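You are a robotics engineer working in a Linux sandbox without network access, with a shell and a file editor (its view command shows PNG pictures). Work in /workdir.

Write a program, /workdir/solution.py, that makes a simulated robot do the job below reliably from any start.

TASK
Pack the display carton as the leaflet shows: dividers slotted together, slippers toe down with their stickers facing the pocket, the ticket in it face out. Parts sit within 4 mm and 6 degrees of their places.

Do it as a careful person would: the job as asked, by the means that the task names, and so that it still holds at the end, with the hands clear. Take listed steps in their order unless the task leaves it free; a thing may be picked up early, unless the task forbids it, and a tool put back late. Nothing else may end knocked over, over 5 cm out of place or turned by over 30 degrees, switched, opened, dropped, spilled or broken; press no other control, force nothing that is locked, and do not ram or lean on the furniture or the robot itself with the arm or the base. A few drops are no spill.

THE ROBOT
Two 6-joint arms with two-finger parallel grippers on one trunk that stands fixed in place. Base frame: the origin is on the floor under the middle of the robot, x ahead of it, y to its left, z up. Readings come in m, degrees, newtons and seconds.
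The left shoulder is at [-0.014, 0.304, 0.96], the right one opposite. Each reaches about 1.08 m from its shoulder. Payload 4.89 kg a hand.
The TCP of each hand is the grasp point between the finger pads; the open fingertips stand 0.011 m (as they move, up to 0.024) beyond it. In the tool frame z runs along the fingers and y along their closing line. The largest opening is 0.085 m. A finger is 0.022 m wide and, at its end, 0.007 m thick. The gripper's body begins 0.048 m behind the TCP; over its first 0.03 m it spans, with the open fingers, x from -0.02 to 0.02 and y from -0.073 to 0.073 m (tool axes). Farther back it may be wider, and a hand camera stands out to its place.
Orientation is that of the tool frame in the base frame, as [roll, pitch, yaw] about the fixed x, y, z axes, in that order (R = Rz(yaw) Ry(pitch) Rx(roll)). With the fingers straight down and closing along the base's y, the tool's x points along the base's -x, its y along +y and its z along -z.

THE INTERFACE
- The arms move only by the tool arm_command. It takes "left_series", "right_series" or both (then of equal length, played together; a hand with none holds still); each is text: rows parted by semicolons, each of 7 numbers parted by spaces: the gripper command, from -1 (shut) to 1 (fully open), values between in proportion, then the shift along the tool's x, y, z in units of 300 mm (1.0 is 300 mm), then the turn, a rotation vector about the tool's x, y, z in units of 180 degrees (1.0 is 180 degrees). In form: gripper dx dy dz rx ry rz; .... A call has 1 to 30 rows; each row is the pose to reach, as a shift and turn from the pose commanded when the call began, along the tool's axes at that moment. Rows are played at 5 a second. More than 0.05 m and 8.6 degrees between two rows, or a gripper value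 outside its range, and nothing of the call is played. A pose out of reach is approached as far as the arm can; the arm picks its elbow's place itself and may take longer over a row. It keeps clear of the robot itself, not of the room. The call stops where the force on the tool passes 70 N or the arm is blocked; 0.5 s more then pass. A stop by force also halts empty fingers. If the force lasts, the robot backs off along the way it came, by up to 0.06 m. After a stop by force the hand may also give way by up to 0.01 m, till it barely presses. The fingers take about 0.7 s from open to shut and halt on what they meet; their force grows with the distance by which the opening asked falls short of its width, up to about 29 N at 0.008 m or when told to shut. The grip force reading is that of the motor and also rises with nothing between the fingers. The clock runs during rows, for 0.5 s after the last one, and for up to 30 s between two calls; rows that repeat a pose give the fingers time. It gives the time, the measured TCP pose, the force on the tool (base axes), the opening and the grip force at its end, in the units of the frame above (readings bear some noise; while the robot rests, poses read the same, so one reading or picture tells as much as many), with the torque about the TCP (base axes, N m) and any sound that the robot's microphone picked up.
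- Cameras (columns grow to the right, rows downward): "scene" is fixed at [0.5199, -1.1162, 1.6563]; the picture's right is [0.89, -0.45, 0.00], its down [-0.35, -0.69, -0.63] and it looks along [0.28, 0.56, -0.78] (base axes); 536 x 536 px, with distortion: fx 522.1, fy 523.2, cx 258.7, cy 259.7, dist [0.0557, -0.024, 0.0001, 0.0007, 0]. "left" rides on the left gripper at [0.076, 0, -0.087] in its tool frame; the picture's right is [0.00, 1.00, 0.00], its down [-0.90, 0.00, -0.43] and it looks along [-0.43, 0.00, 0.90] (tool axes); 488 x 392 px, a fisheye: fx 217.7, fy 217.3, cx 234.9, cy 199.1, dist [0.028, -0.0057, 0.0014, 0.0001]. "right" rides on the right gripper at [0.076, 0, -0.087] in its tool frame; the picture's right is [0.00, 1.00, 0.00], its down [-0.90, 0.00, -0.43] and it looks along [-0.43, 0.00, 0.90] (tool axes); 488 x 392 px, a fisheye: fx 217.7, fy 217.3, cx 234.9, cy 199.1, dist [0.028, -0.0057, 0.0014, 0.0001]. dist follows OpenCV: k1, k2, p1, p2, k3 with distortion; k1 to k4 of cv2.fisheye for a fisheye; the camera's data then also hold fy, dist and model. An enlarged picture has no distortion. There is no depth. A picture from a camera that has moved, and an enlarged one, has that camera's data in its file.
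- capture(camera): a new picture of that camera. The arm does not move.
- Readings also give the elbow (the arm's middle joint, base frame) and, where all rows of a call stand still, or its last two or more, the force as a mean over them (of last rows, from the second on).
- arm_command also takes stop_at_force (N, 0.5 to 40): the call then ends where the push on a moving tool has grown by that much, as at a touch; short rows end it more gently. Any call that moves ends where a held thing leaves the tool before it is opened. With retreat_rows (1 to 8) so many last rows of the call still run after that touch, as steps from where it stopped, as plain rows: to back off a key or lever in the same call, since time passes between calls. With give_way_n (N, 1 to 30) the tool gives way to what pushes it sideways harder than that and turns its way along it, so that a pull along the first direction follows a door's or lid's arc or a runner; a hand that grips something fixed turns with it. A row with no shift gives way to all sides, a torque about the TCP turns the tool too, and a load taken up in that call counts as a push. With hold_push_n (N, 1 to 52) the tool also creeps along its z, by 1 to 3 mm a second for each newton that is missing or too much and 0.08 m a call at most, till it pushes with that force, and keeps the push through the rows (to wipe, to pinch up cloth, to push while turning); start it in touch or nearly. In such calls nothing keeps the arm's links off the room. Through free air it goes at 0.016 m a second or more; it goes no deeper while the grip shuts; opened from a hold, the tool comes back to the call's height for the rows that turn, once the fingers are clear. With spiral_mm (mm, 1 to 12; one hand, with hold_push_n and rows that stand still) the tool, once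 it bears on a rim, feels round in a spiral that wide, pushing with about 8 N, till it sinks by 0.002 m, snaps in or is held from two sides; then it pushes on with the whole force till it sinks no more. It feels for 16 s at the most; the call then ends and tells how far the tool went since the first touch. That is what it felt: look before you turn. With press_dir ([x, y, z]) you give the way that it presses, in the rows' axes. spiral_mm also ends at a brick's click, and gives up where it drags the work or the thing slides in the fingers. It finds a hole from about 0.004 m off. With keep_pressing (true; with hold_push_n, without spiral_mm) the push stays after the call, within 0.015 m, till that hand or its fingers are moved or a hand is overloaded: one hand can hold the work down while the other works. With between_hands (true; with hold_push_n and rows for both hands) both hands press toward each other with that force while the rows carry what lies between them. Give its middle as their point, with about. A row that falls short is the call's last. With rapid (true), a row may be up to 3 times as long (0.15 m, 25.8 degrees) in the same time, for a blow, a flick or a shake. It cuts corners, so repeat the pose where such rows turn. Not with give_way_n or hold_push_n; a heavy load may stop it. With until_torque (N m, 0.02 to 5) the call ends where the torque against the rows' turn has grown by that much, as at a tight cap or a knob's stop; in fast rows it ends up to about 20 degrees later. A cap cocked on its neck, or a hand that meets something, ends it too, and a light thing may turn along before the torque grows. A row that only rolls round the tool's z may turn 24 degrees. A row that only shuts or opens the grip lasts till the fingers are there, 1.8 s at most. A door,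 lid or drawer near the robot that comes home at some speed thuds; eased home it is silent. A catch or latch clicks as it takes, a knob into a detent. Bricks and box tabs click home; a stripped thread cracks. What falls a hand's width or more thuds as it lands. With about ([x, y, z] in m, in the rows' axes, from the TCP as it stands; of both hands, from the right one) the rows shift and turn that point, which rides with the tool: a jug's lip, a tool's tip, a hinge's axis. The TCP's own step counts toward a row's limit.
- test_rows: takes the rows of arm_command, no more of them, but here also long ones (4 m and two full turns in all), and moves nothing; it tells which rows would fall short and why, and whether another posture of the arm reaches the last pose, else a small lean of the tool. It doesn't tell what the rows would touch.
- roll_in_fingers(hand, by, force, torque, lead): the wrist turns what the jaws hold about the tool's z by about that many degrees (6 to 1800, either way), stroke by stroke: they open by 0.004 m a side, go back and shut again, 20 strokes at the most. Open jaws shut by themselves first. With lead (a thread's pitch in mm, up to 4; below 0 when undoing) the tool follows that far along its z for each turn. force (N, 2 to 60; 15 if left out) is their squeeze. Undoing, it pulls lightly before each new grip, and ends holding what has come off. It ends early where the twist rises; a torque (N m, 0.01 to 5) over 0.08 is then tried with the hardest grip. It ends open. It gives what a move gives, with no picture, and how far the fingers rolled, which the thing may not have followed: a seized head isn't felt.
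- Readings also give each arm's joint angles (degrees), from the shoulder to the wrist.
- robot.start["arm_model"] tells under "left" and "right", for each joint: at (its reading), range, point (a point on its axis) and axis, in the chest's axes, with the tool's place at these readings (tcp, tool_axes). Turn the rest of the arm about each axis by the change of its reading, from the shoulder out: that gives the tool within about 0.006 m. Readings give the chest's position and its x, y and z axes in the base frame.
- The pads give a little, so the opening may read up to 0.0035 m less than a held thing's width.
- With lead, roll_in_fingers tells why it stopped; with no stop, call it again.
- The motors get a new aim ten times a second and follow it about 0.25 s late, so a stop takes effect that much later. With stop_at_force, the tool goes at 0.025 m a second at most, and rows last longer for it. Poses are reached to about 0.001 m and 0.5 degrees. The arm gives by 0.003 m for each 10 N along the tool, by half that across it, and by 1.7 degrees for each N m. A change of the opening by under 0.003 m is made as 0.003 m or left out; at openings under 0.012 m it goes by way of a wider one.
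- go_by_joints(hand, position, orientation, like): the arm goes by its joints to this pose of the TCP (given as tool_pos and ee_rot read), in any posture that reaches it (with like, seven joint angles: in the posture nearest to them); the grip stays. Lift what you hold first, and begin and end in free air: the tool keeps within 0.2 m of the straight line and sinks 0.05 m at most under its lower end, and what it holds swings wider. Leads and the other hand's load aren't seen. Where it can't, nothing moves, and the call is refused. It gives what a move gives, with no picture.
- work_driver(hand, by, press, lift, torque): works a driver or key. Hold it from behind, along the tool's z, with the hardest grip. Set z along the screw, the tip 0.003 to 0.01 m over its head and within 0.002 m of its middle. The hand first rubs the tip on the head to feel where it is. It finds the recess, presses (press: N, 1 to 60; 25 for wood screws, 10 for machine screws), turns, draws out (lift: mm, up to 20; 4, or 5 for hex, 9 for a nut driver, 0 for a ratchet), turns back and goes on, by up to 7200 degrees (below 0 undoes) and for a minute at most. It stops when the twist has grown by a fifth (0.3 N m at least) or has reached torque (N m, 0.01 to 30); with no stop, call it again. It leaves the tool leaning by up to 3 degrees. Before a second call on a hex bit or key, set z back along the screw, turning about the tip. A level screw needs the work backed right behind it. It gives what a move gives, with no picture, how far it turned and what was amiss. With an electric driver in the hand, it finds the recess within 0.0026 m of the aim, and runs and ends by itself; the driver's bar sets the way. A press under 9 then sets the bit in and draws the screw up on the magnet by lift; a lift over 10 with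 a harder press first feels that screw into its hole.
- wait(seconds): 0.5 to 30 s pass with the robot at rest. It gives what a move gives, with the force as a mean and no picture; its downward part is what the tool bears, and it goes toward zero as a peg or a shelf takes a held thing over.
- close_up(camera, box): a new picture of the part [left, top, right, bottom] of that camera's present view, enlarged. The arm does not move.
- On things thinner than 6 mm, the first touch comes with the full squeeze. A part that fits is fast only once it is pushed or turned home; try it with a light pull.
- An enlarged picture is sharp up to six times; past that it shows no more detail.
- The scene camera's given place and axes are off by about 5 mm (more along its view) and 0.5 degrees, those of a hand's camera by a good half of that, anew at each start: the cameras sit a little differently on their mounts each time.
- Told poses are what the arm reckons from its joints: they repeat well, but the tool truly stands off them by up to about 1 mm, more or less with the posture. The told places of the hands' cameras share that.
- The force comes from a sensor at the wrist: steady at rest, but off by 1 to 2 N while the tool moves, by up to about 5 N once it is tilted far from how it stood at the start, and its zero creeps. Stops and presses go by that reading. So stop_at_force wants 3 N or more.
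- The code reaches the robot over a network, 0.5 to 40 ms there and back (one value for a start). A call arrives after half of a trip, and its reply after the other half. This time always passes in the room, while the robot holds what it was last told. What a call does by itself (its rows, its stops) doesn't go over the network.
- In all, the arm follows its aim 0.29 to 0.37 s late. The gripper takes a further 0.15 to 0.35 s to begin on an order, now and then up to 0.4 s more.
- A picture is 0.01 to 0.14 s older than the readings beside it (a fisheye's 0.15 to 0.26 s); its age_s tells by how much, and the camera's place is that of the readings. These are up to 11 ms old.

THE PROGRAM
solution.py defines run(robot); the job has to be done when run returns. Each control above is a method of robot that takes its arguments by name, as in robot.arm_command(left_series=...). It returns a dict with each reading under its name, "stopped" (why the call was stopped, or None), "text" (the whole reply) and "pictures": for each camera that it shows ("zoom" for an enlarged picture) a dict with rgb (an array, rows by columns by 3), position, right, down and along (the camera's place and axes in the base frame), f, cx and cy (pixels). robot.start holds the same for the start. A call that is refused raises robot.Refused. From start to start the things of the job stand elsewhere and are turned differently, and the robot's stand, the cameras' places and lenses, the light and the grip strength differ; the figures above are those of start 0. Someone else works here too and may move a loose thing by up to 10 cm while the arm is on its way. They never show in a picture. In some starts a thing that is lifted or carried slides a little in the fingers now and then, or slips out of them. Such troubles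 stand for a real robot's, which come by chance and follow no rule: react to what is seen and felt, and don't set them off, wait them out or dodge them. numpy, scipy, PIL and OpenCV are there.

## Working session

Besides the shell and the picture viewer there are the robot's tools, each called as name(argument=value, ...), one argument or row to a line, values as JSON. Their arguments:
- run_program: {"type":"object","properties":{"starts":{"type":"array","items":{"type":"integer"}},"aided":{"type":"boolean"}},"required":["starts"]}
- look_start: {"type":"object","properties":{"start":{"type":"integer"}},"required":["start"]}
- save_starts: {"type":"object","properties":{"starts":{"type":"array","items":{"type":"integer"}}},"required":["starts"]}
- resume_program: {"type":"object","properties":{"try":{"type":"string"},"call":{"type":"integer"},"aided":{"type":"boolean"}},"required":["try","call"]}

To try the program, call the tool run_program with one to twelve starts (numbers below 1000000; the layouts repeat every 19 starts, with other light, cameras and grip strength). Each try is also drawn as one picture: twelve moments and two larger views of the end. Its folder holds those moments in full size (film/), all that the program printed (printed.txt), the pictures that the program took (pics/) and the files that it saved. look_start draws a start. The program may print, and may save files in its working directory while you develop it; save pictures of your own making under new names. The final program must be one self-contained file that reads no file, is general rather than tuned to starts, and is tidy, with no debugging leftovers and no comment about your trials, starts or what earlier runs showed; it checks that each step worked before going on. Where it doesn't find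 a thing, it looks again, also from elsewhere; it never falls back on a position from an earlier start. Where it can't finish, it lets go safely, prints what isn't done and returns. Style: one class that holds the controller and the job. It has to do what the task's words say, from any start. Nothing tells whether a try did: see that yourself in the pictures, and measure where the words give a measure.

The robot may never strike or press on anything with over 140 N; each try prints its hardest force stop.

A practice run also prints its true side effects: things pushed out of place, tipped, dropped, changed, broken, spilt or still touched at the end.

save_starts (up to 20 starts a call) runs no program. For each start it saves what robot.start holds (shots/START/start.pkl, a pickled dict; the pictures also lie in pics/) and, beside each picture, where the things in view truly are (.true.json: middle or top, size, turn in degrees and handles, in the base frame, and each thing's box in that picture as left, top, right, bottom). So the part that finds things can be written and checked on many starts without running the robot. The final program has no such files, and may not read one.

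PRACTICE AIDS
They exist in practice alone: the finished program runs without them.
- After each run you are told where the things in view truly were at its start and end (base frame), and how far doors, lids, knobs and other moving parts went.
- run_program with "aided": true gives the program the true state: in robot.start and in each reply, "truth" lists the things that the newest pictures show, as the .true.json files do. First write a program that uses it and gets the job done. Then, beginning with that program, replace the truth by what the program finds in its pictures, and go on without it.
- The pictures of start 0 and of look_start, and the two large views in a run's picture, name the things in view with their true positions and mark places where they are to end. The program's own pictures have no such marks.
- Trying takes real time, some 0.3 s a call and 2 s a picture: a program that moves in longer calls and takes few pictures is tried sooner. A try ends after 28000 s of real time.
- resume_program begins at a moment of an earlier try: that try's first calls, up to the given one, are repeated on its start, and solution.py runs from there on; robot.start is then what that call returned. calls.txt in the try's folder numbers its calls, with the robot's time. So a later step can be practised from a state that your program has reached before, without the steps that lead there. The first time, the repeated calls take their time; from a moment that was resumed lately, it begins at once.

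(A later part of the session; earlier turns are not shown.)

```bash
cd /workdir && cat build.sh && wc -l src/*.py dev/*.py && cat src/p0_head.py src/p1_geo.py src/p2_things.py
```

```text
#!/bin/bash
# build.sh [extra files]  -> solution.py
cd /workdir; cat src/p[0-9]_*.py "$@" > solution.py; python3 -c "import ast;ast.parse(open('solution.py').read())"; wc -l solution.py
    7 src/p0_head.py
   89 src/p1_geo.py
  124 src/p2_things.py
  257 src/p3_vision.py
  125 src/p4_arm.py
  458 src/p5_control.py
  126 dev/base.py
   59 dev/debug.py
   29 dev/e1.py
   51 dev/e2.py
   56 dev/e3.py
   60 dev/e4.py
   22 dev/e5.py
   23 dev/e6.py
    9 dev/ed.py
   19 dev/extra.py
    2 dev/lib.py
   15 dev/mont.py
   12 dev/show.py
   18 dev/sum.py
   14 dev/t1.py
   20 dev/t2.py
   27 dev/t3.py
   11 dev/t4.py
   18 dev/t5.py
   11 dev/t6.py
   30 dev/tools.py
    4 dev/v1.py
   16 dev/v2.py
   39 dev/v3.py
   20 dev/v4.py
 1771 total
import itertools

import cv2
import numpy as np
from scipy import ndimage
from scipy.spatial.transform import Rotation


# ---------------------------------------------------------------- geometry

def unit(v):
    v = np.asarray(v, float)
    return v / (np.linalg.norm(v, axis=-1, keepdims=True) + 1e-12)


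def turn(axes, degrees):
    return Rotation.from_euler(axes, degrees, degrees=True).as_matrix()


def from_vector(v):
    return cv2.Rodrigues(np.array(v, float))[0]


def to_vector(R):
    return Rotation.from_matrix(R).as_rotvec()


def pose(p=(0, 0, 0), R=np.eye(3)):
    T = np.eye(4)
    T[:3, :3], T[:3, 3] = R, p
    return T


def frame(p, axes):
    """The pose at p whose axes come nearest to the three given ones."""
    u, _, vt = np.linalg.svd(np.transpose(axes))
    return pose(p, u @ vt)


def inverse(T):
    return pose(-T[:3, :3].T @ T[:3, 3], T[:3, :3].T)


def apply(T, points):
    return np.asarray(points, float) @ T[:3, :3].T + T[:3, 3]


def raised(T, height):
    return pose((0, 0, height)) @ T


def backed(tool, distance):
    return tool @ pose((0, 0, -distance))


def nudge(x):
    """The pose for a shift (m) and a rotation vector (degrees)."""
    return pose(x[:3], from_vector(np.radians(x[3:6])))


def pivot(point, axis, degrees):
    R = from_vector(np.radians(degrees) * np.asarray(axis))
    return pose(point - R @ point, R)


def blend(A, B, share):
    swing = from_vector(share * to_vector(A[:3, :3].T @ B[:3, :3]))
    return pose(A[:3, 3] + share * (B[:3, 3] - A[:3, 3]), A[:3, :3] @ swing)


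def apart(A, B):
    """Distance (m) and angle (degrees) between two poses."""
    cosine = (np.sum(A[:3, :3] * B[:3, :3]) - 1) / 2
    return np.array([np.linalg.norm(A[:3, 3] - B[:3, 3]), np.degrees(np.arccos(np.clip(cosine, -1, 1)))])


def near(A, B, distance, degrees):
    return bool(np.all(apart(A, B) < (distance, degrees)))


def heading(v):
    return np.degrees(np.arctan2(v[1], v[0]))


def angle_about(axis, a, b):
    """The turn about the axis that takes direction a to direction b."""
    return np.degrees(np.arctan2(np.linalg.det([axis, a, b]), a @ b - (a @ axis) * (b @ axis)))


def corners(low, high):
    return np.array(list(itertools.product(*zip(low, high))), float)


def ramp(x, zero, one):
    return np.clip((x - zero) / (one - zero), 0, 1)


# ---------------------------------------------------------------- the things
# Carton, rack, leaflet: origin on the bench, x to the right and y to the back of someone facing them.
# Cards: origin in the middle, x along, z up, print toward -y.
# Slippers: origin in the middle, y to the toe, z from the sole to the strap.

BENCH = 0.74
CARTON = np.array([0.1435, 0.0635, 0.085])
CARTON_FLOOR, CELL_PITCH = 0.004, 0.069
POCKET = np.array([(-0.0555, -0.0715, 0.017), (0.0555, -0.0635, 0.044)])
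RACK = np.array([0.150, 0.063, 0.008])
RACK_SLOTS, RACK_SEAT, RACK_RAILS = (0.045, 0.0, -0.045), 0.077, 0.03
LEAFLET_HALF_WIDTH, LEAFLET_LENGTH, LEAFLET_LEAN = 0.21, 0.297, 28
CARDS = {"long": np.array([0.1395, 0.0015, 0.038]), "short": np.array([0.0595, 0.0015, 0.038]),
         "ticket": np.array([0.05, 0.0015, 0.041])}
SLIPPER = np.array([0.031, 0.0755, 0.026])
HEEL_WIDTH = 0.05
STICKER, STICKER_RADIUS = np.array([0, -0.0508, -0.0115]), 0.0128
SLIPPER_COLOURS = ("yellow", "pink", "blue", "green")
# Sections of a left slipper in mm: y, left and right edge, and for the strap its height.
SOLE = [(-73.9, -2.7, 2.1), (-71.9, -8.8, 8.8), (-67.8, -15.1, 15.2), (-59.8, -20.8, 20.7), (-50.2, -22.2, 22.5),
        (-19.9, -23.6, 21.9), (0, -26.3, 24.6), (20, -27.9, 30.5), (35, -28.9, 31.7), (43, -27.6, 30.9),
        (52, -22.1, 29.6), (61, -13.9, 26.5), (68.1, -4.4, 22.6), (72.3, 3.6, 16.3), (73.5, 7.9, 11.7)]
STRAP = [(-0.7, -27.5, 27.5, 51.9), (36.7, -30.7, 31.9, 42.8), (48.8, -25.1, 31.4, 39.1)]
TOE_DOWN = np.array([(-1.0, 0, 0), (0, 0, -1), (0, -1, 0)])

# The parts in the leaflet's order, each with its place in the carton.
PLACES = {("long", "divider"): pose((0, 0, CARTON_FLOOR + CARDS["long"][2]))}
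PLACES.update({("short", f"divider {k + 2}"): pose((k * CELL_PITCH, 0, CARTON_FLOOR + CARDS["short"][2]), turn("z", 90))
               for k in (-1, 0, 1)})
PLACES.update({(foot, SLIPPER_COLOURS[k]): pose(((k - 1.5) * CELL_PITCH, row, CARTON_FLOOR + SLIPPER[1]), TOE_DOWN)
               for foot, row, order in (("left", 0.029, (3, 2, 1, 0)), ("right", -0.029, (0, 1, 2, 3)))
               for k in order})
PLACES["ticket", "card"] = pose((0, -0.0667, 0.02 + CARDS["ticket"][2]))


def rim(polygon, spacing=0.005):
    """Samples round a flat face (anticlockwise): point, direction, outward direction, face normal."""
    polygon = np.asarray(polygon, float)
    sides = np.roll(polygon, -1, 0) - polygon
    facing, rows = unit(np.cross(polygon, sides).sum(0)), []
    for start, side in zip(polygon, sides):
        count = max(2, round(np.linalg.norm(side) / spacing))
        rows += [(start + side * (k + 0.5) / count, unit(side), np.cross(unit(side), facing), facing)
                 for k in range(count)]
    return np.array(rows)


def level_rectangle(x, y, z):
    return [(-x, -y, z), (x, -y, z), (x, y, z), (-x, y, z)]


def sticker_ring(share=1.0):
    angles = np.linspace(0, 2 * np.pi, 16, endpoint=False)
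    return STICKER + share * STICKER_RADIUS * np.c_[np.cos(angles), np.sin(angles), 0 * angles]


# A model is a list of parts: the outline of convex "solids" or the "rims" of faces, with the "colour"
# on the inner side of these edges (None for any) and how true to shape they are (m).

def carton_model(pocket=True):
    inner = rim(level_rectangle(*(CARTON - (0.003, 0.003, 0))), 0.008)
    inner[:, 2] *= -1
    solids = [corners(CARTON * (-1, -1, 0), CARTON)] + [corners(*POCKET)] * pocket
    return [{"solids": solids, "colour": "card", "tolerance": 0.0002},
            {"rims": inner, "colour": "vivid", "tolerance": 0.0002}]


def rack_model():
    return [{"solids": [corners(RACK * (-1, -1, 0), RACK)], "colour": "card", "tolerance": 0.0005}]


def leaflet_model():
    sheet = corners((-LEAFLET_HALF_WIDTH, 0, 0), (LEAFLET_HALF_WIDTH, 0.002, LEAFLET_LENGTH))
    return [{"solids": [sheet @ turn("x", LEAFLET_LEAN)], "colour": "white", "tolerance": 0.002}]


def card_model(kind, colour=None):
    half = CARDS[kind]
    cuts = [(0, 0, 0)] if kind == "ticket" else [(0.003, 0, 0), (0, 0, 0.005)]
    return [{"solids": [np.vstack([corners(cut - half, half - cut) for cut in cuts])],
             "colour": colour, "tolerance": 0.0003}]


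def card_top_model(kind):
    return [{"rims": rim(level_rectangle(*(CARDS[kind] - (0 if kind == "ticket" else 0.002, 0, 0))), 0.008),
             "colour": "light", "tolerance": 0.0004}]


def slipper_model(foot, colour, squash=1.0):
    sole = [[(x, y, z) for x in (left, right) for z in (4, 16.3)] for y, left, right in SOLE]
    arc = np.linspace(0, np.pi, 13)
    strap = [np.c_[(left + right + (right - left) * np.cos(arc)) / 2, y + 0 * arc, 15 + (top - 15) * np.sin(arc)]
             for y, left, right, top in STRAP]
    stretch = np.array([squash if foot == "left" else -squash, 1, 1]) / 1000
    solids = [np.vstack(piece) * stretch - (0, 0, SLIPPER[2]) for piece in (sole[:6], sole[5:7], sole[6:], strap)]
    return [{"solids": solids, "colour": colour, "tolerance": 0.0004},
            {"rims": rim(sticker_ring(1.015) * (squash, 1, 1)), "colour": None, "tolerance": 0.0003}]


def moved_model(T, model):
    """The same model, told in another frame."""
    return [{**part, "solids": [apply(T, solid) for solid in part["solids"]]} if "solids" in part else
            {**part, "rims": part["rims"] @ T[:3, :3].T + np.outer((1, 0, 0, 0), T[:3, 3])} for part in model]


def body_boxes(part, T):
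    """A part at its pose as boxes (pose, low, high)."""
    if part[0] in CARDS:
        return [(T, -CARDS[part[0]], CARDS[part[0]])]
    return [(T, np.array(low), np.array(high)) for low, high in (
        ((-0.023, -0.074, -0.026), (0.023, 0.074, -0.008)), ((-0.031, 0, -0.026), (0.031, 0.055, 0.008)),
        ((-0.02, 0, 0), (0.02, 0.048, 0.026)))]


def body_balls(part):
    """A part as balls (x, y, z, radius) in its own frame."""
    if part[0] in CARDS:
        x, _, z = CARDS[part[0]] - 0.003
        return np.array([(a, 0, b, 0.003) for a in np.linspace(-x, x, 9) for b in (-z, 0, z)])
    sole = [(x, y, -0.017, 0.009) for y, half in ((-0.066, 0), (-0.05, 0.014), (-0.02, 0.014), (0.04, 0.022),
                                                  (0.066, 0.01)) for x in (-half, half)]
    return np.array([*sole, (0, 0.012, 0, 0.026), (0, 0.036, -0.004, 0.022)])
```

```bash
cd /workdir && cat src/p3_vision.py
```

```text
# ---------------------------------------------------------------- pictures

HAND_CAMERA = frame((0.076, 0, -0.0865), [(0, 1, 0), (-0.9026, 0, -0.4305), (-0.4305, 0, 0.9026)])
BENCH_COLOUR = np.array([0.38, 0.45, 0.51])
# Hue, half the span of hue, least saturation.
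COLOURS = {"card": (29, 14, 0.28), "orange": (26, 10, 0.68), "yellow": (57, 13, 0.2), "pink": (348, 19, 0.16),
           "blue": (206, 14, 0.33), "green": (106, 30, 0.2), "bench": (207, 35, 0.11)}


def told_pose(shot):
    return frame(shot["position"], [shot["right"], shot["down"], shot["along"]])


def box_around(lens, seen):
    """The box of a camera's whole view whose enlargement is the square round points (camera frame)."""
    flat = np.clip(seen[:, :2] / np.maximum(seen[:, 2:], 0.02), -1.25, 1.25)
    middle, half = (flat.min(0) + flat.max(0)) / 2, max(np.ptp(flat, axis=0).max() / 2, 0.085)
    square = corners(middle - half, middle + half)
    if lens.get("model") == "fisheye":
        radius = np.linalg.norm(square, axis=1, keepdims=True) + 1e-9
        square *= np.arctan(radius) * (1 + lens["dist"][0] * np.arctan(radius) ** 2) / radius
    pixels = np.clip(square * lens["f"] + (lens["cx"], lens["cy"]), 0, lens["rgb"].shape[1::-1])
    return [int(v) for v in np.sort(pixels, axis=0)[1:3].ravel()]


def viewpoint(target, axes, distance):
    """The tool pose with these axes from which the hand camera sees a target clear of the fingers."""
    return pose(target, axes) @ pose(-apply(HAND_CAMERA, distance * unit((0, -0.28, 1))))


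def white_balance(rgb):
    """The gains that give the bench, which fills much of this picture, its proper colour."""
    cool = rgb[..., 2] / (rgb[..., 0] + 0.05)
    gains = BENCH_COLOUR / np.median(rgb[cool >= np.percentile(cool, 75)], axis=0)
    return (gains / gains.mean()).astype(np.float32)


def project(picture, points):
    seen = apply(inverse(picture["pose"]), points)
    return seen[..., :2] / np.maximum(seen[..., 2:], 1e-3) * picture["f"] + picture["centre"]


def sample(image, pixels):
    grid = np.clip(np.asarray(pixels, np.float32), -9, 9999)
    if grid.ndim == 2:
        return sample(image, grid[None])[0]
    return cv2.remap(image, grid, None, cv2.INTER_LINEAR, borderMode=cv2.BORDER_REPLICATE)


def colour_map(picture, colour):
    """For each pixel, how well (0 to 1) it fits a named colour; "light" and "vivid" are open scales."""
    if colour not in picture["maps"]:
        smooth = cv2.GaussianBlur(picture["rgb"], (0, 0), 0.7)
        hue, saturation, value = cv2.split(cv2.cvtColor(smooth, cv2.COLOR_RGB2HSV))
        if colour == "light":
            result = 2.5 * np.log(smooth.mean(2) + 0.03)
        elif colour == "vivid":
            result = 1.5 * np.log(np.maximum(smooth[..., 0] - smooth[..., 1], 0) + 0.05)
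        elif colour == "white":
            result = ramp(saturation, 0.26, 0.18) * ramp(value / np.percentile(value, 98), 0.72, 0.85)
        else:
            middle, span, least = COLOURS[colour]
            result = (ramp(np.abs((hue - middle + 180) % 360 - 180), span + 3, span - 3)
                      * ramp(saturation, least - 0.05, least + 0.05) * ramp(value, 0.1, 0.18))
        picture["maps"][colour] = result.astype(np.float32)
    return picture["maps"][colour]


def in_view(picture, pixels):
    return np.all((pixels > 3) & (pixels < np.array(picture["rgb"].shape[1::-1]) - 4), axis=-1)


def shown(picture, points, screens=()):
    """Which points are in the picture, and not behind a hand or one of the boxes."""
    clear = in_view(picture, project(picture, points))
    for T, low, high in [*picture["hands"], *screens]:
        eye = (picture["pose"][:3, 3] - T[:3, 3]) @ T[:3, :3]
        way = (points - T[:3, 3]) @ T[:3, :3] - eye + 1e-12
        a, b = (low - eye) / way, (high - eye) / way
        enter, leave = np.minimum(a, b).max(-1), np.maximum(a, b).min(-1)
        clear &= (enter > leave) | (enter < 0) | (enter > 0.99)
    return clear


def colour_share(picture, colour, points):
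    """How well the points that the picture shows fit a colour, on average."""
    seen = shown(picture, points)
    return np.sum(seen * sample(colour_map(picture, colour), project(picture, points))) / max(seen.sum(), 1)


def depth_inside(hull, pixels):
    """How far the pixels lie inside a convex polygon; below 0 is outside."""
    along = unit(np.roll(hull, -1, 0) - hull)
    outward = np.c_[along[:, 1], -along[:, 0]]
    return np.min(np.sum(outward * hull, 1) - pixels @ outward.T, axis=1)


def silhouette(solids, T, picture, count):
    """Points (thing's frame) and outward picture normals on the outline of convex solids."""
    flats = [project(picture, apply(T, solid)) for solid in solids]
    orders = [cv2.convexHull(flat.astype(np.float32), returnPoints=False).ravel() for flat in flats]
    hulls = [flat[order] for flat, order in zip(flats, orders)]
    rings = [solid[order] for solid, order in zip(solids, orders)]
    marks = [np.r_[0, np.cumsum(np.linalg.norm(np.roll(ring, -1, 0) - ring, axis=1))] for ring in rings]
    spacing = max(ends[-1] for ends in marks) / count
    points, normals = [], []
    for ring, hull, ends in zip(rings, hulls, marks):
        where = np.interp(np.arange(spacing / 2, ends[-1], spacing), ends, np.arange(len(ends)))
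        side, share = where.astype(int), (where % 1)[:, None]
        spots = ring[side] + share * (np.roll(ring, -1, 0) - ring)[side]
        outward = unit((np.roll(hull, -1, 0) - hull)[side, ::-1] * (1, -1))
        beside = project(picture, apply(T, spots)) + outward
        free = np.all([depth_inside(other, beside) < 0 for other in hulls], axis=0)
        points.append(spots[free])
        normals.append(outward[free])
    return np.vstack(points), np.vstack(normals)


def face_edges(rims, T, picture):
    """Points (thing's frame) and outward picture normals on the rims of the faces in view."""
    points, along, outward, facing = rims.transpose(1, 0, 2)
    pixels = project(picture, apply(T, points))
    normals = unit(project(picture, apply(T, points + 1e-4 * along)) - pixels)[:, ::-1] * (1, -1)
    normals *= np.sign(np.sum(normals * (project(picture, apply(T, points + 1e-4 * outward)) - pixels), 1))[:, None]
    faced = np.sum(unit(apply(inverse(T), picture["pose"][:3, 3]) - points) * facing, 1) > 0.15
    return points[faced], normals[faced]


def edge_candidates(part, T, picture, reach, screens):
    """Looks across each visible edge of a model's part, up to reach (m), for edges in the picture.

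    Gives the edge's points and normals, and a table with a row for each point: the size of a pixel,
    the noise (pixels), the places of five edges along the normal, and their strengths."""
    if "rims" in part:
        points, normals = face_edges(part["rims"], T, picture)
    else:
        points, normals = silhouette(part["solids"], T, picture, 130 / len(part["solids"]) ** 0.5)
    visible = shown(picture, apply(T, points), screens)
    points, normals = points[visible], normals[visible]
    if not len(points):
        return points, normals, np.zeros((0, 12))
    pixels = project(picture, apply(T, points))
    grain = apply(inverse(picture["pose"]) @ T, points)[:, 2] / picture["f"]
    limit = np.clip(reach / grain, 3, 70)[:, None]
    steps = np.arange(-int(limit.max()) - 4, int(limit.max()) + 5)
    lines = pixels[:, None] + steps[None, :, None] * normals[:, None]
    colours = sum(sample(picture["rgb"], lines + normals[:, None, ::-1] * (k, -k)) for k in (-1.2, 0, 1.2)) / 3
    slope = np.linalg.norm(ndimage.gaussian_filter1d(colours, 0.8, axis=1, order=1), axis=2)
    strength = np.sqrt(ramp(slope, 0.012, 0.1)) * (slope >= ndimage.maximum_filter1d(slope, 3, axis=1))
    strength *= in_view(picture, lines) & (np.abs(steps) <= limit)
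    if part["colour"]:
        member = sample(colour_map(picture, part["colour"]), lines)
        strength *= ramp(ndimage.correlate1d(member, [0.3, 0.4, 0.3, 0, -0.3, -0.4, -0.3], axis=1), 0.08, 0.4)
    rows, best = np.arange(len(points))[:, None], np.argsort(-strength[:, 1:-1], axis=1)[:, :5] + 1
    before, at, after = (slope[rows, best + k] for k in (-1, 0, 1))
    offsets = steps[best] + np.clip((after - before) / (2 * np.abs(2 * at - before - after) + 1e-9), -0.5, 0.5)
    return points, normals, np.c_[grain, np.hypot(0.5, part["tolerance"] / grain),
                                  offsets + np.sum(pixels * normals, 1)[:, None], strength[rows, best]]


def vote(slopes, offsets, strengths, widths):
    """A random search for the change x that brings most edges (x @ slopes) onto edges found."""
    chance, best = np.random.default_rng(0), np.zeros((1, len(slopes)))
    for scatter, width in zip((1.0, 0.5, 0.25, 0.12, 0.06), widths):
        tries = np.vstack([best, chance.choice(best, 400) + scatter * chance.normal(size=(400, len(slopes)))])
        moves = (tries @ slopes / width).astype(np.float32)
        hits = np.max([strength / (1 + (moves - offset) ** 2) for offset, strength
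                       in zip(np.float32(offsets.T / width), np.float32(strengths.T))], axis=0)
        best = tries[np.argsort(0.4 * np.sum(tries ** 2, 1) - hits.sum(1))[:15]]
    return best[0]


def fit(model, T, pictures, spread, reach=0.005, screens=(), camera="scene", play=(0.0007, 0.0007, 0, 0, 0, 0)):
    """Refines a thing's pose, and the place of one camera, on the edges in the pictures.

    spread and play tell how far (m, degrees; own axes) thing and camera may be off; a seventh spread
    lets the thing's width vary by that share. Gives the pose, the share of the visible edges that
    were found where they belong, and the camera's correction."""
    scales = np.diag(np.r_[play, spread, 0])
    scales = scales[scales.any(1)]

    def unpack(x):
        values = x @ scales
        correction, thing = nudge(values[:6]), T @ nudge(values[6:12]) @ np.diag([1 + values[12], 1, 1, 1])
        views = [{**p, "pose": p["pose"] @ correction} if p["camera"] == camera else p for p in pictures]
        return thing, list(itertools.product(views, model)), correction

    def places(x, edges):
        thing, views, _ = unpack(x)
        return np.concatenate([np.sum(normals * project(picture, apply(thing, points)), 1)
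                               for (picture, _), (points, normals, _) in zip(views, edges)])

    x = np.zeros(len(scales))
    for stage, radius in enumerate((reach, min(reach, 0.004), 0.002)):
        thing, views, _ = unpack(x)
        edges = [edge_candidates(part, thing, p, radius + part["tolerance"], screens) for p, part in views]
        table = np.vstack([found for _, _, found in edges])
        if len(table) < 8:
            return T, 0.0, np.eye(4)
        (grain, noise), strengths, at = table[:, :2].T, table[:, 7:], places(x, edges)
        offsets = table[:, 2:7] - at[:, None]
        slopes = np.array([places(x + 1e-3 * step, edges) - at for step in np.eye(len(x))]) / 1e-3
        change = np.zeros(len(x))
        if stage == 0:
            change = vote(slopes, offsets, strengths, np.geomspace(np.maximum(0.2 * reach / grain, noise), noise, 5))
        for softness in (3, 2, 2, 2):
            misses = (offsets - (change @ slopes)[:, None]) / noise[:, None]
            weights = ramp(strengths, 0.1, 0.5) / (1 + (misses / softness) ** 2) ** 2
            miss, pull = misses[np.arange(len(misses)), weights.argmax(1)], 0.3 * weights.max(1) * slopes / noise
            change += np.linalg.solve(pull @ (slopes / noise).T + np.eye(len(x)), pull @ miss - x - change)
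        x += change
    agreed = np.any((strengths > 0.2) & (np.abs(misses) < 2.2), axis=1)
    thing, _, correction = unpack(x)
    return frame(thing[:3, 3], thing[:3, :3].T), agreed.sum() / max(len(agreed), 20), correction


def search(part, rests, pictures, low, high, yaws=range(0, 360, 12), step=0.005):
    """Poses, likeliest first, in which a thing's colour fills its outline and ends there.

    It may lie in any of the resting poses, turned about the vertical, between low and high (x, y)."""
    middle = apply(rests[0], np.vstack(part["solids"]).mean(0))
    spots = np.dstack(np.meshgrid(np.arange(low[0], high[0], step), np.arange(low[1], high[1], step), middle[2]))
    pixels = [project(picture, spots) for picture in pictures]
    coloured = [in_view(p, at) * sample(cv2.blur(colour_map(p, part["colour"]), (9, 9)), at)
                for p, at in zip(pictures, pixels)]
    spots = spots[np.max(coloured, axis=0) > 0.6]
    tiles, found = (spots[:, :2] // 0.12) @ (100, 1), []
    for tile, rest, yaw in itertools.product(np.unique(tiles), rests, yaws):
        group, turned = spots[tiles == tile], pose(R=turn("z", yaw)) @ rest
        T = pose((group.mean(0) - apply(turned, np.vstack(part["solids"]).mean(0))) * (1, 1, 0)) @ turned
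        shifts, contrast, count = group - group.mean(0), 0, 0
        for picture in pictures:
            if in_view(picture, project(picture, group)).any():
                points, normals = silhouette(part["solids"], T, picture, 50 / len(part["solids"]) ** 0.5)
                at = project(picture, apply(T, points) + shifts[:, None])
                across = normals * 1.2 * step * picture["f"] / apply(inverse(picture["pose"]), group[0])[2]
                inner, outer = (sample(colour_map(picture, part["colour"]), at + k * across) for k in (-1, 1))
                contrast += np.sum((inner - outer) * in_view(picture, at), 1)
                count += in_view(picture, at).sum(1)
        scores = contrast / (count + 10)
        found.append((scores.max(), pose(shifts[scores.argmax()]) @ T))
    return [T for score, T in sorted(found, key=lambda item: -item[0]) if score > 0.25]


def colours_at(pictures, points, screens=()):
    """The colours of the points in all the pictures that show them."""
    return np.vstack([sample(p["rgb"], project(p, points))[shown(p, points, screens)] for p in pictures])


def read_sticker(T, pictures, screens=()):
    """Which foot a slipper is for, by its red or dark blue sticker; None where neither is seen."""
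    red, green, blue = colours_at(pictures, apply(T, sticker_ring(0.8)), screens).T
    if np.sum(red > 1.75 * np.maximum(green, blue)) > 0.3 * len(red):
        return "left"
    return "right" if np.sum(blue > 1.33 * np.maximum(red, green)) > 0.3 * len(red) else None
```

```bash
cd /workdir && cat src/p4_arm.py
```

```text
# ---------------------------------------------------------------- arms and obstacles

DOWN = np.diag([-1.0, 1.0, -1.0])
MOVING_JOINTS = [0, 1, 3, 4, 5, 6]


def read_arm(start, side):
    told, chest = start["arm_model"][side], frame(start["chest position"], start["chest axes"])
    at, limits, points, axes = (np.array(told[key], float)[MOVING_JOINTS]
                                for key in ("at", "range", "point", "axis"))
    points[5] = points[4] + ((points[5] - points[4]) @ axes[4]) * axes[4]
    return {"at": at, "limits": limits, "points": apply(chest, points), "axes": unit(axes) @ chest[:3, :3].T,
            "tool": chest @ frame(told["tcp"], told["tool_axes"])}


def forward(arm, joints):
    """The tool's pose and the places of the joints."""
    moved, places = np.eye(4), []
    for point, axis, change in zip(arm["points"], arm["axes"], joints - arm["at"]):
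        places.append(apply(moved, point))
        moved = moved @ pivot(point, axis, change)
    return moved @ arm["tool"], np.array(places)


def joints_for(arm, tool, spare=1.0):
    """The elbow-up joint angles for a tool pose; None where too little is to spare to the limits."""
    (base, shoulder, elbow, _, wrist, knuckle), axes = arm["points"], arm["axes"]
    across, motion = axes[1], tool @ inverse(arm["tool"])
    offset = np.cross(unit((wrist - knuckle) * (1, 1, 0)), base - knuckle)[2]
    before, after = (heading(v) - np.degrees(np.arcsin(np.clip(offset / np.hypot(*v[:2]), -1, 1)))
                     for v in (knuckle - base, apply(motion, knuckle) - base))
    pan = (after - before) * axes[0][2]
    motion = pivot(base, axes[0], -pan) @ motion
    ahead = motion[:3, :3] @ axes[5]
    pitch = angle_about(across, axes[5], ahead)
    pitched = pivot(wrist, across, pitch)[:3, :3]
    upper, lower, span = (v - (v @ across) * across for v in (
        elbow - shoulder, wrist - elbow, apply(motion, knuckle) + pitched @ (wrist - knuckle) - shoulder))
    cosine = (span @ span - upper @ upper - lower @ lower) / (2 * np.sqrt((upper @ upper) * (lower @ lower)))
    if abs(cosine) > 1.002 - 0.022 * spare:
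        return None
    bent = angle_about(across, upper, lower)
    bend = np.sign(bent) * np.degrees(np.arccos(np.clip(cosine, -1, 1))) - bent
    lift = angle_about(across, upper + pivot(elbow, across, bend)[:3, :3] @ lower, span)
    nod = angle_about(axes[4], axes[5], pitched.T @ ahead)
    rest = pivot(knuckle, axes[4], -nod)[:3, :3] @ pitched.T @ motion[:3, :3]
    joints = arm["at"] + [pan, lift, bend * (axes[2] @ across), (pitch - lift - bend) * (axes[3] @ across),
                          nod, angle_about(axes[5], axes[4], rest @ axes[4])]
    low, high = arm["limits"].T
    joints = (joints - low + 4) % 360 + low - 4
    within = np.all((joints > low - 1 + 3 * spare) & (joints < high + 1 - 3 * spare))
    return joints if within and abs(ahead @ across) < 1 - 0.05 * spare else None


def fingertip(opening):
    """How far the fingertips stand beyond the TCP."""
    return np.interp(opening, (0, 0.03, 0.06, 0.085), (0.024, 0.023, 0.0185, 0.011))


def hand_balls(opening):
    """The gripper, its camera and the wrist as balls (x, y, z, radius) in the tool frame."""
    half, tip = opening / 2, fingertip(opening)
    finger = [(x, half + 0.004, tip - z, 0.004) for x in (-0.007, 0.007) for z in (0.004, 0.014)]
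    finger += [(0, half + 0.008, tip - 0.028, 0.011), (0, half + 0.012, tip - 0.05, 0.016),
               (0, 0.03 + half / 2, -0.055, 0.021), (0, 0.045, -0.08, 0.021)]
    body = [(0, 0, -0.09, 0.036), (0, 0, -0.13, 0.043), (0, 0, -0.18, 0.045), (0, 0, -0.245, 0.062),
            (0.085, 0, -0.102, 0.024), (0.055, 0, -0.11, 0.014), (-0.048, 0, -0.13, 0.024)]
    return np.vstack([finger, np.array(finger) * (1, -1, 1, 1), body])


def hand_boxes(tool, opening):
    """The gripper as boxes, for telling what it hides from a camera."""
    half, tip = opening / 2, fingertip(opening)
    spans = [((-0.04, -0.042, -0.32), (0.04, 0.042, -0.052)), ((-0.07, -0.07, -0.32), (0.07, 0.07, -0.19)),
             ((-0.07, -0.02, -0.15), (0.105, 0.02, -0.092))]
    for side in (1, -1):
        spans += [((-0.013, side * (half - 0.001), -0.02), (0.013, side * (half + 0.017), tip + 0.002)),
                  ((-0.021, side * (half / 2), -0.1), (0.021, side * 0.076, tip - 0.036))]
    return [(tool, *np.sort(span, axis=0)) for span in spans]


def moved_balls(T, balls):
    return np.c_[apply(T, balls[:, :3]), balls[:, 3]]


def link_balls(places):
    """The forearm and the first wrist joints as balls."""
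    return np.c_[np.vstack([np.linspace(places[2], places[3], 6), places[4]]), np.full(7, 0.062)]


def clearance(balls, boxes):
    """The least gap between the boxes (pose, low, high) and a set of balls, or each of several sets."""
    least = np.ones(balls.shape[:-2])
    for T, low, high in boxes:
        local = (balls[..., :3] - T[:3, 3]) @ T[:3, :3]
        beyond = np.maximum(low - local, local - high)
        gaps = np.linalg.norm(np.maximum(beyond, 0), axis=-1) + np.minimum(beyond.max(-1), 0)
        least = np.minimum(least, np.min(gaps - balls[..., 3], axis=-1))
    return least


def joint_rows(arm, a, b):
    """Tool poses and joint places, a row apart, from joint angles a to b."""
    count = 2
    while True:
        shares = np.linspace(0, 1, count + 1)
        states = [forward(arm, a + (b - a) * share) for share in shares]
        longest = max(np.max(apart(p[0], q[0]) / (0.042, 8.0)) for p, q in zip(states, states[1:]))
        if longest < 1:
            ends = [forward(arm, a + (b - a) * share) for share in (0.3 / count, 1 - 0.3 / count)]
            return [ends[0], *states[1:-1], ends[1], states[-1]]
        count = int(count * longest) + 1


def pointing(spin, lean=0.0, toward=0.0):
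    """The tool's axes, fingers down, turned about the vertical and leaning toward a heading."""
    return turn("zyz", (spin - toward, -lean, toward)) @ DOWN


def heel_grasp(slant, skew=0.0):
    """The tool in a slipper's frame, gripping the sides of the heel and slanted toward the toe."""
    lowest = 0.003 + 0.011 * np.sin(np.radians(slant)) - SLIPPER[2]
    return backed(pose((0, -0.035, lowest), turn("z", skew) @ pointing(-90, slant, 90)), fingertip(0.03))
```

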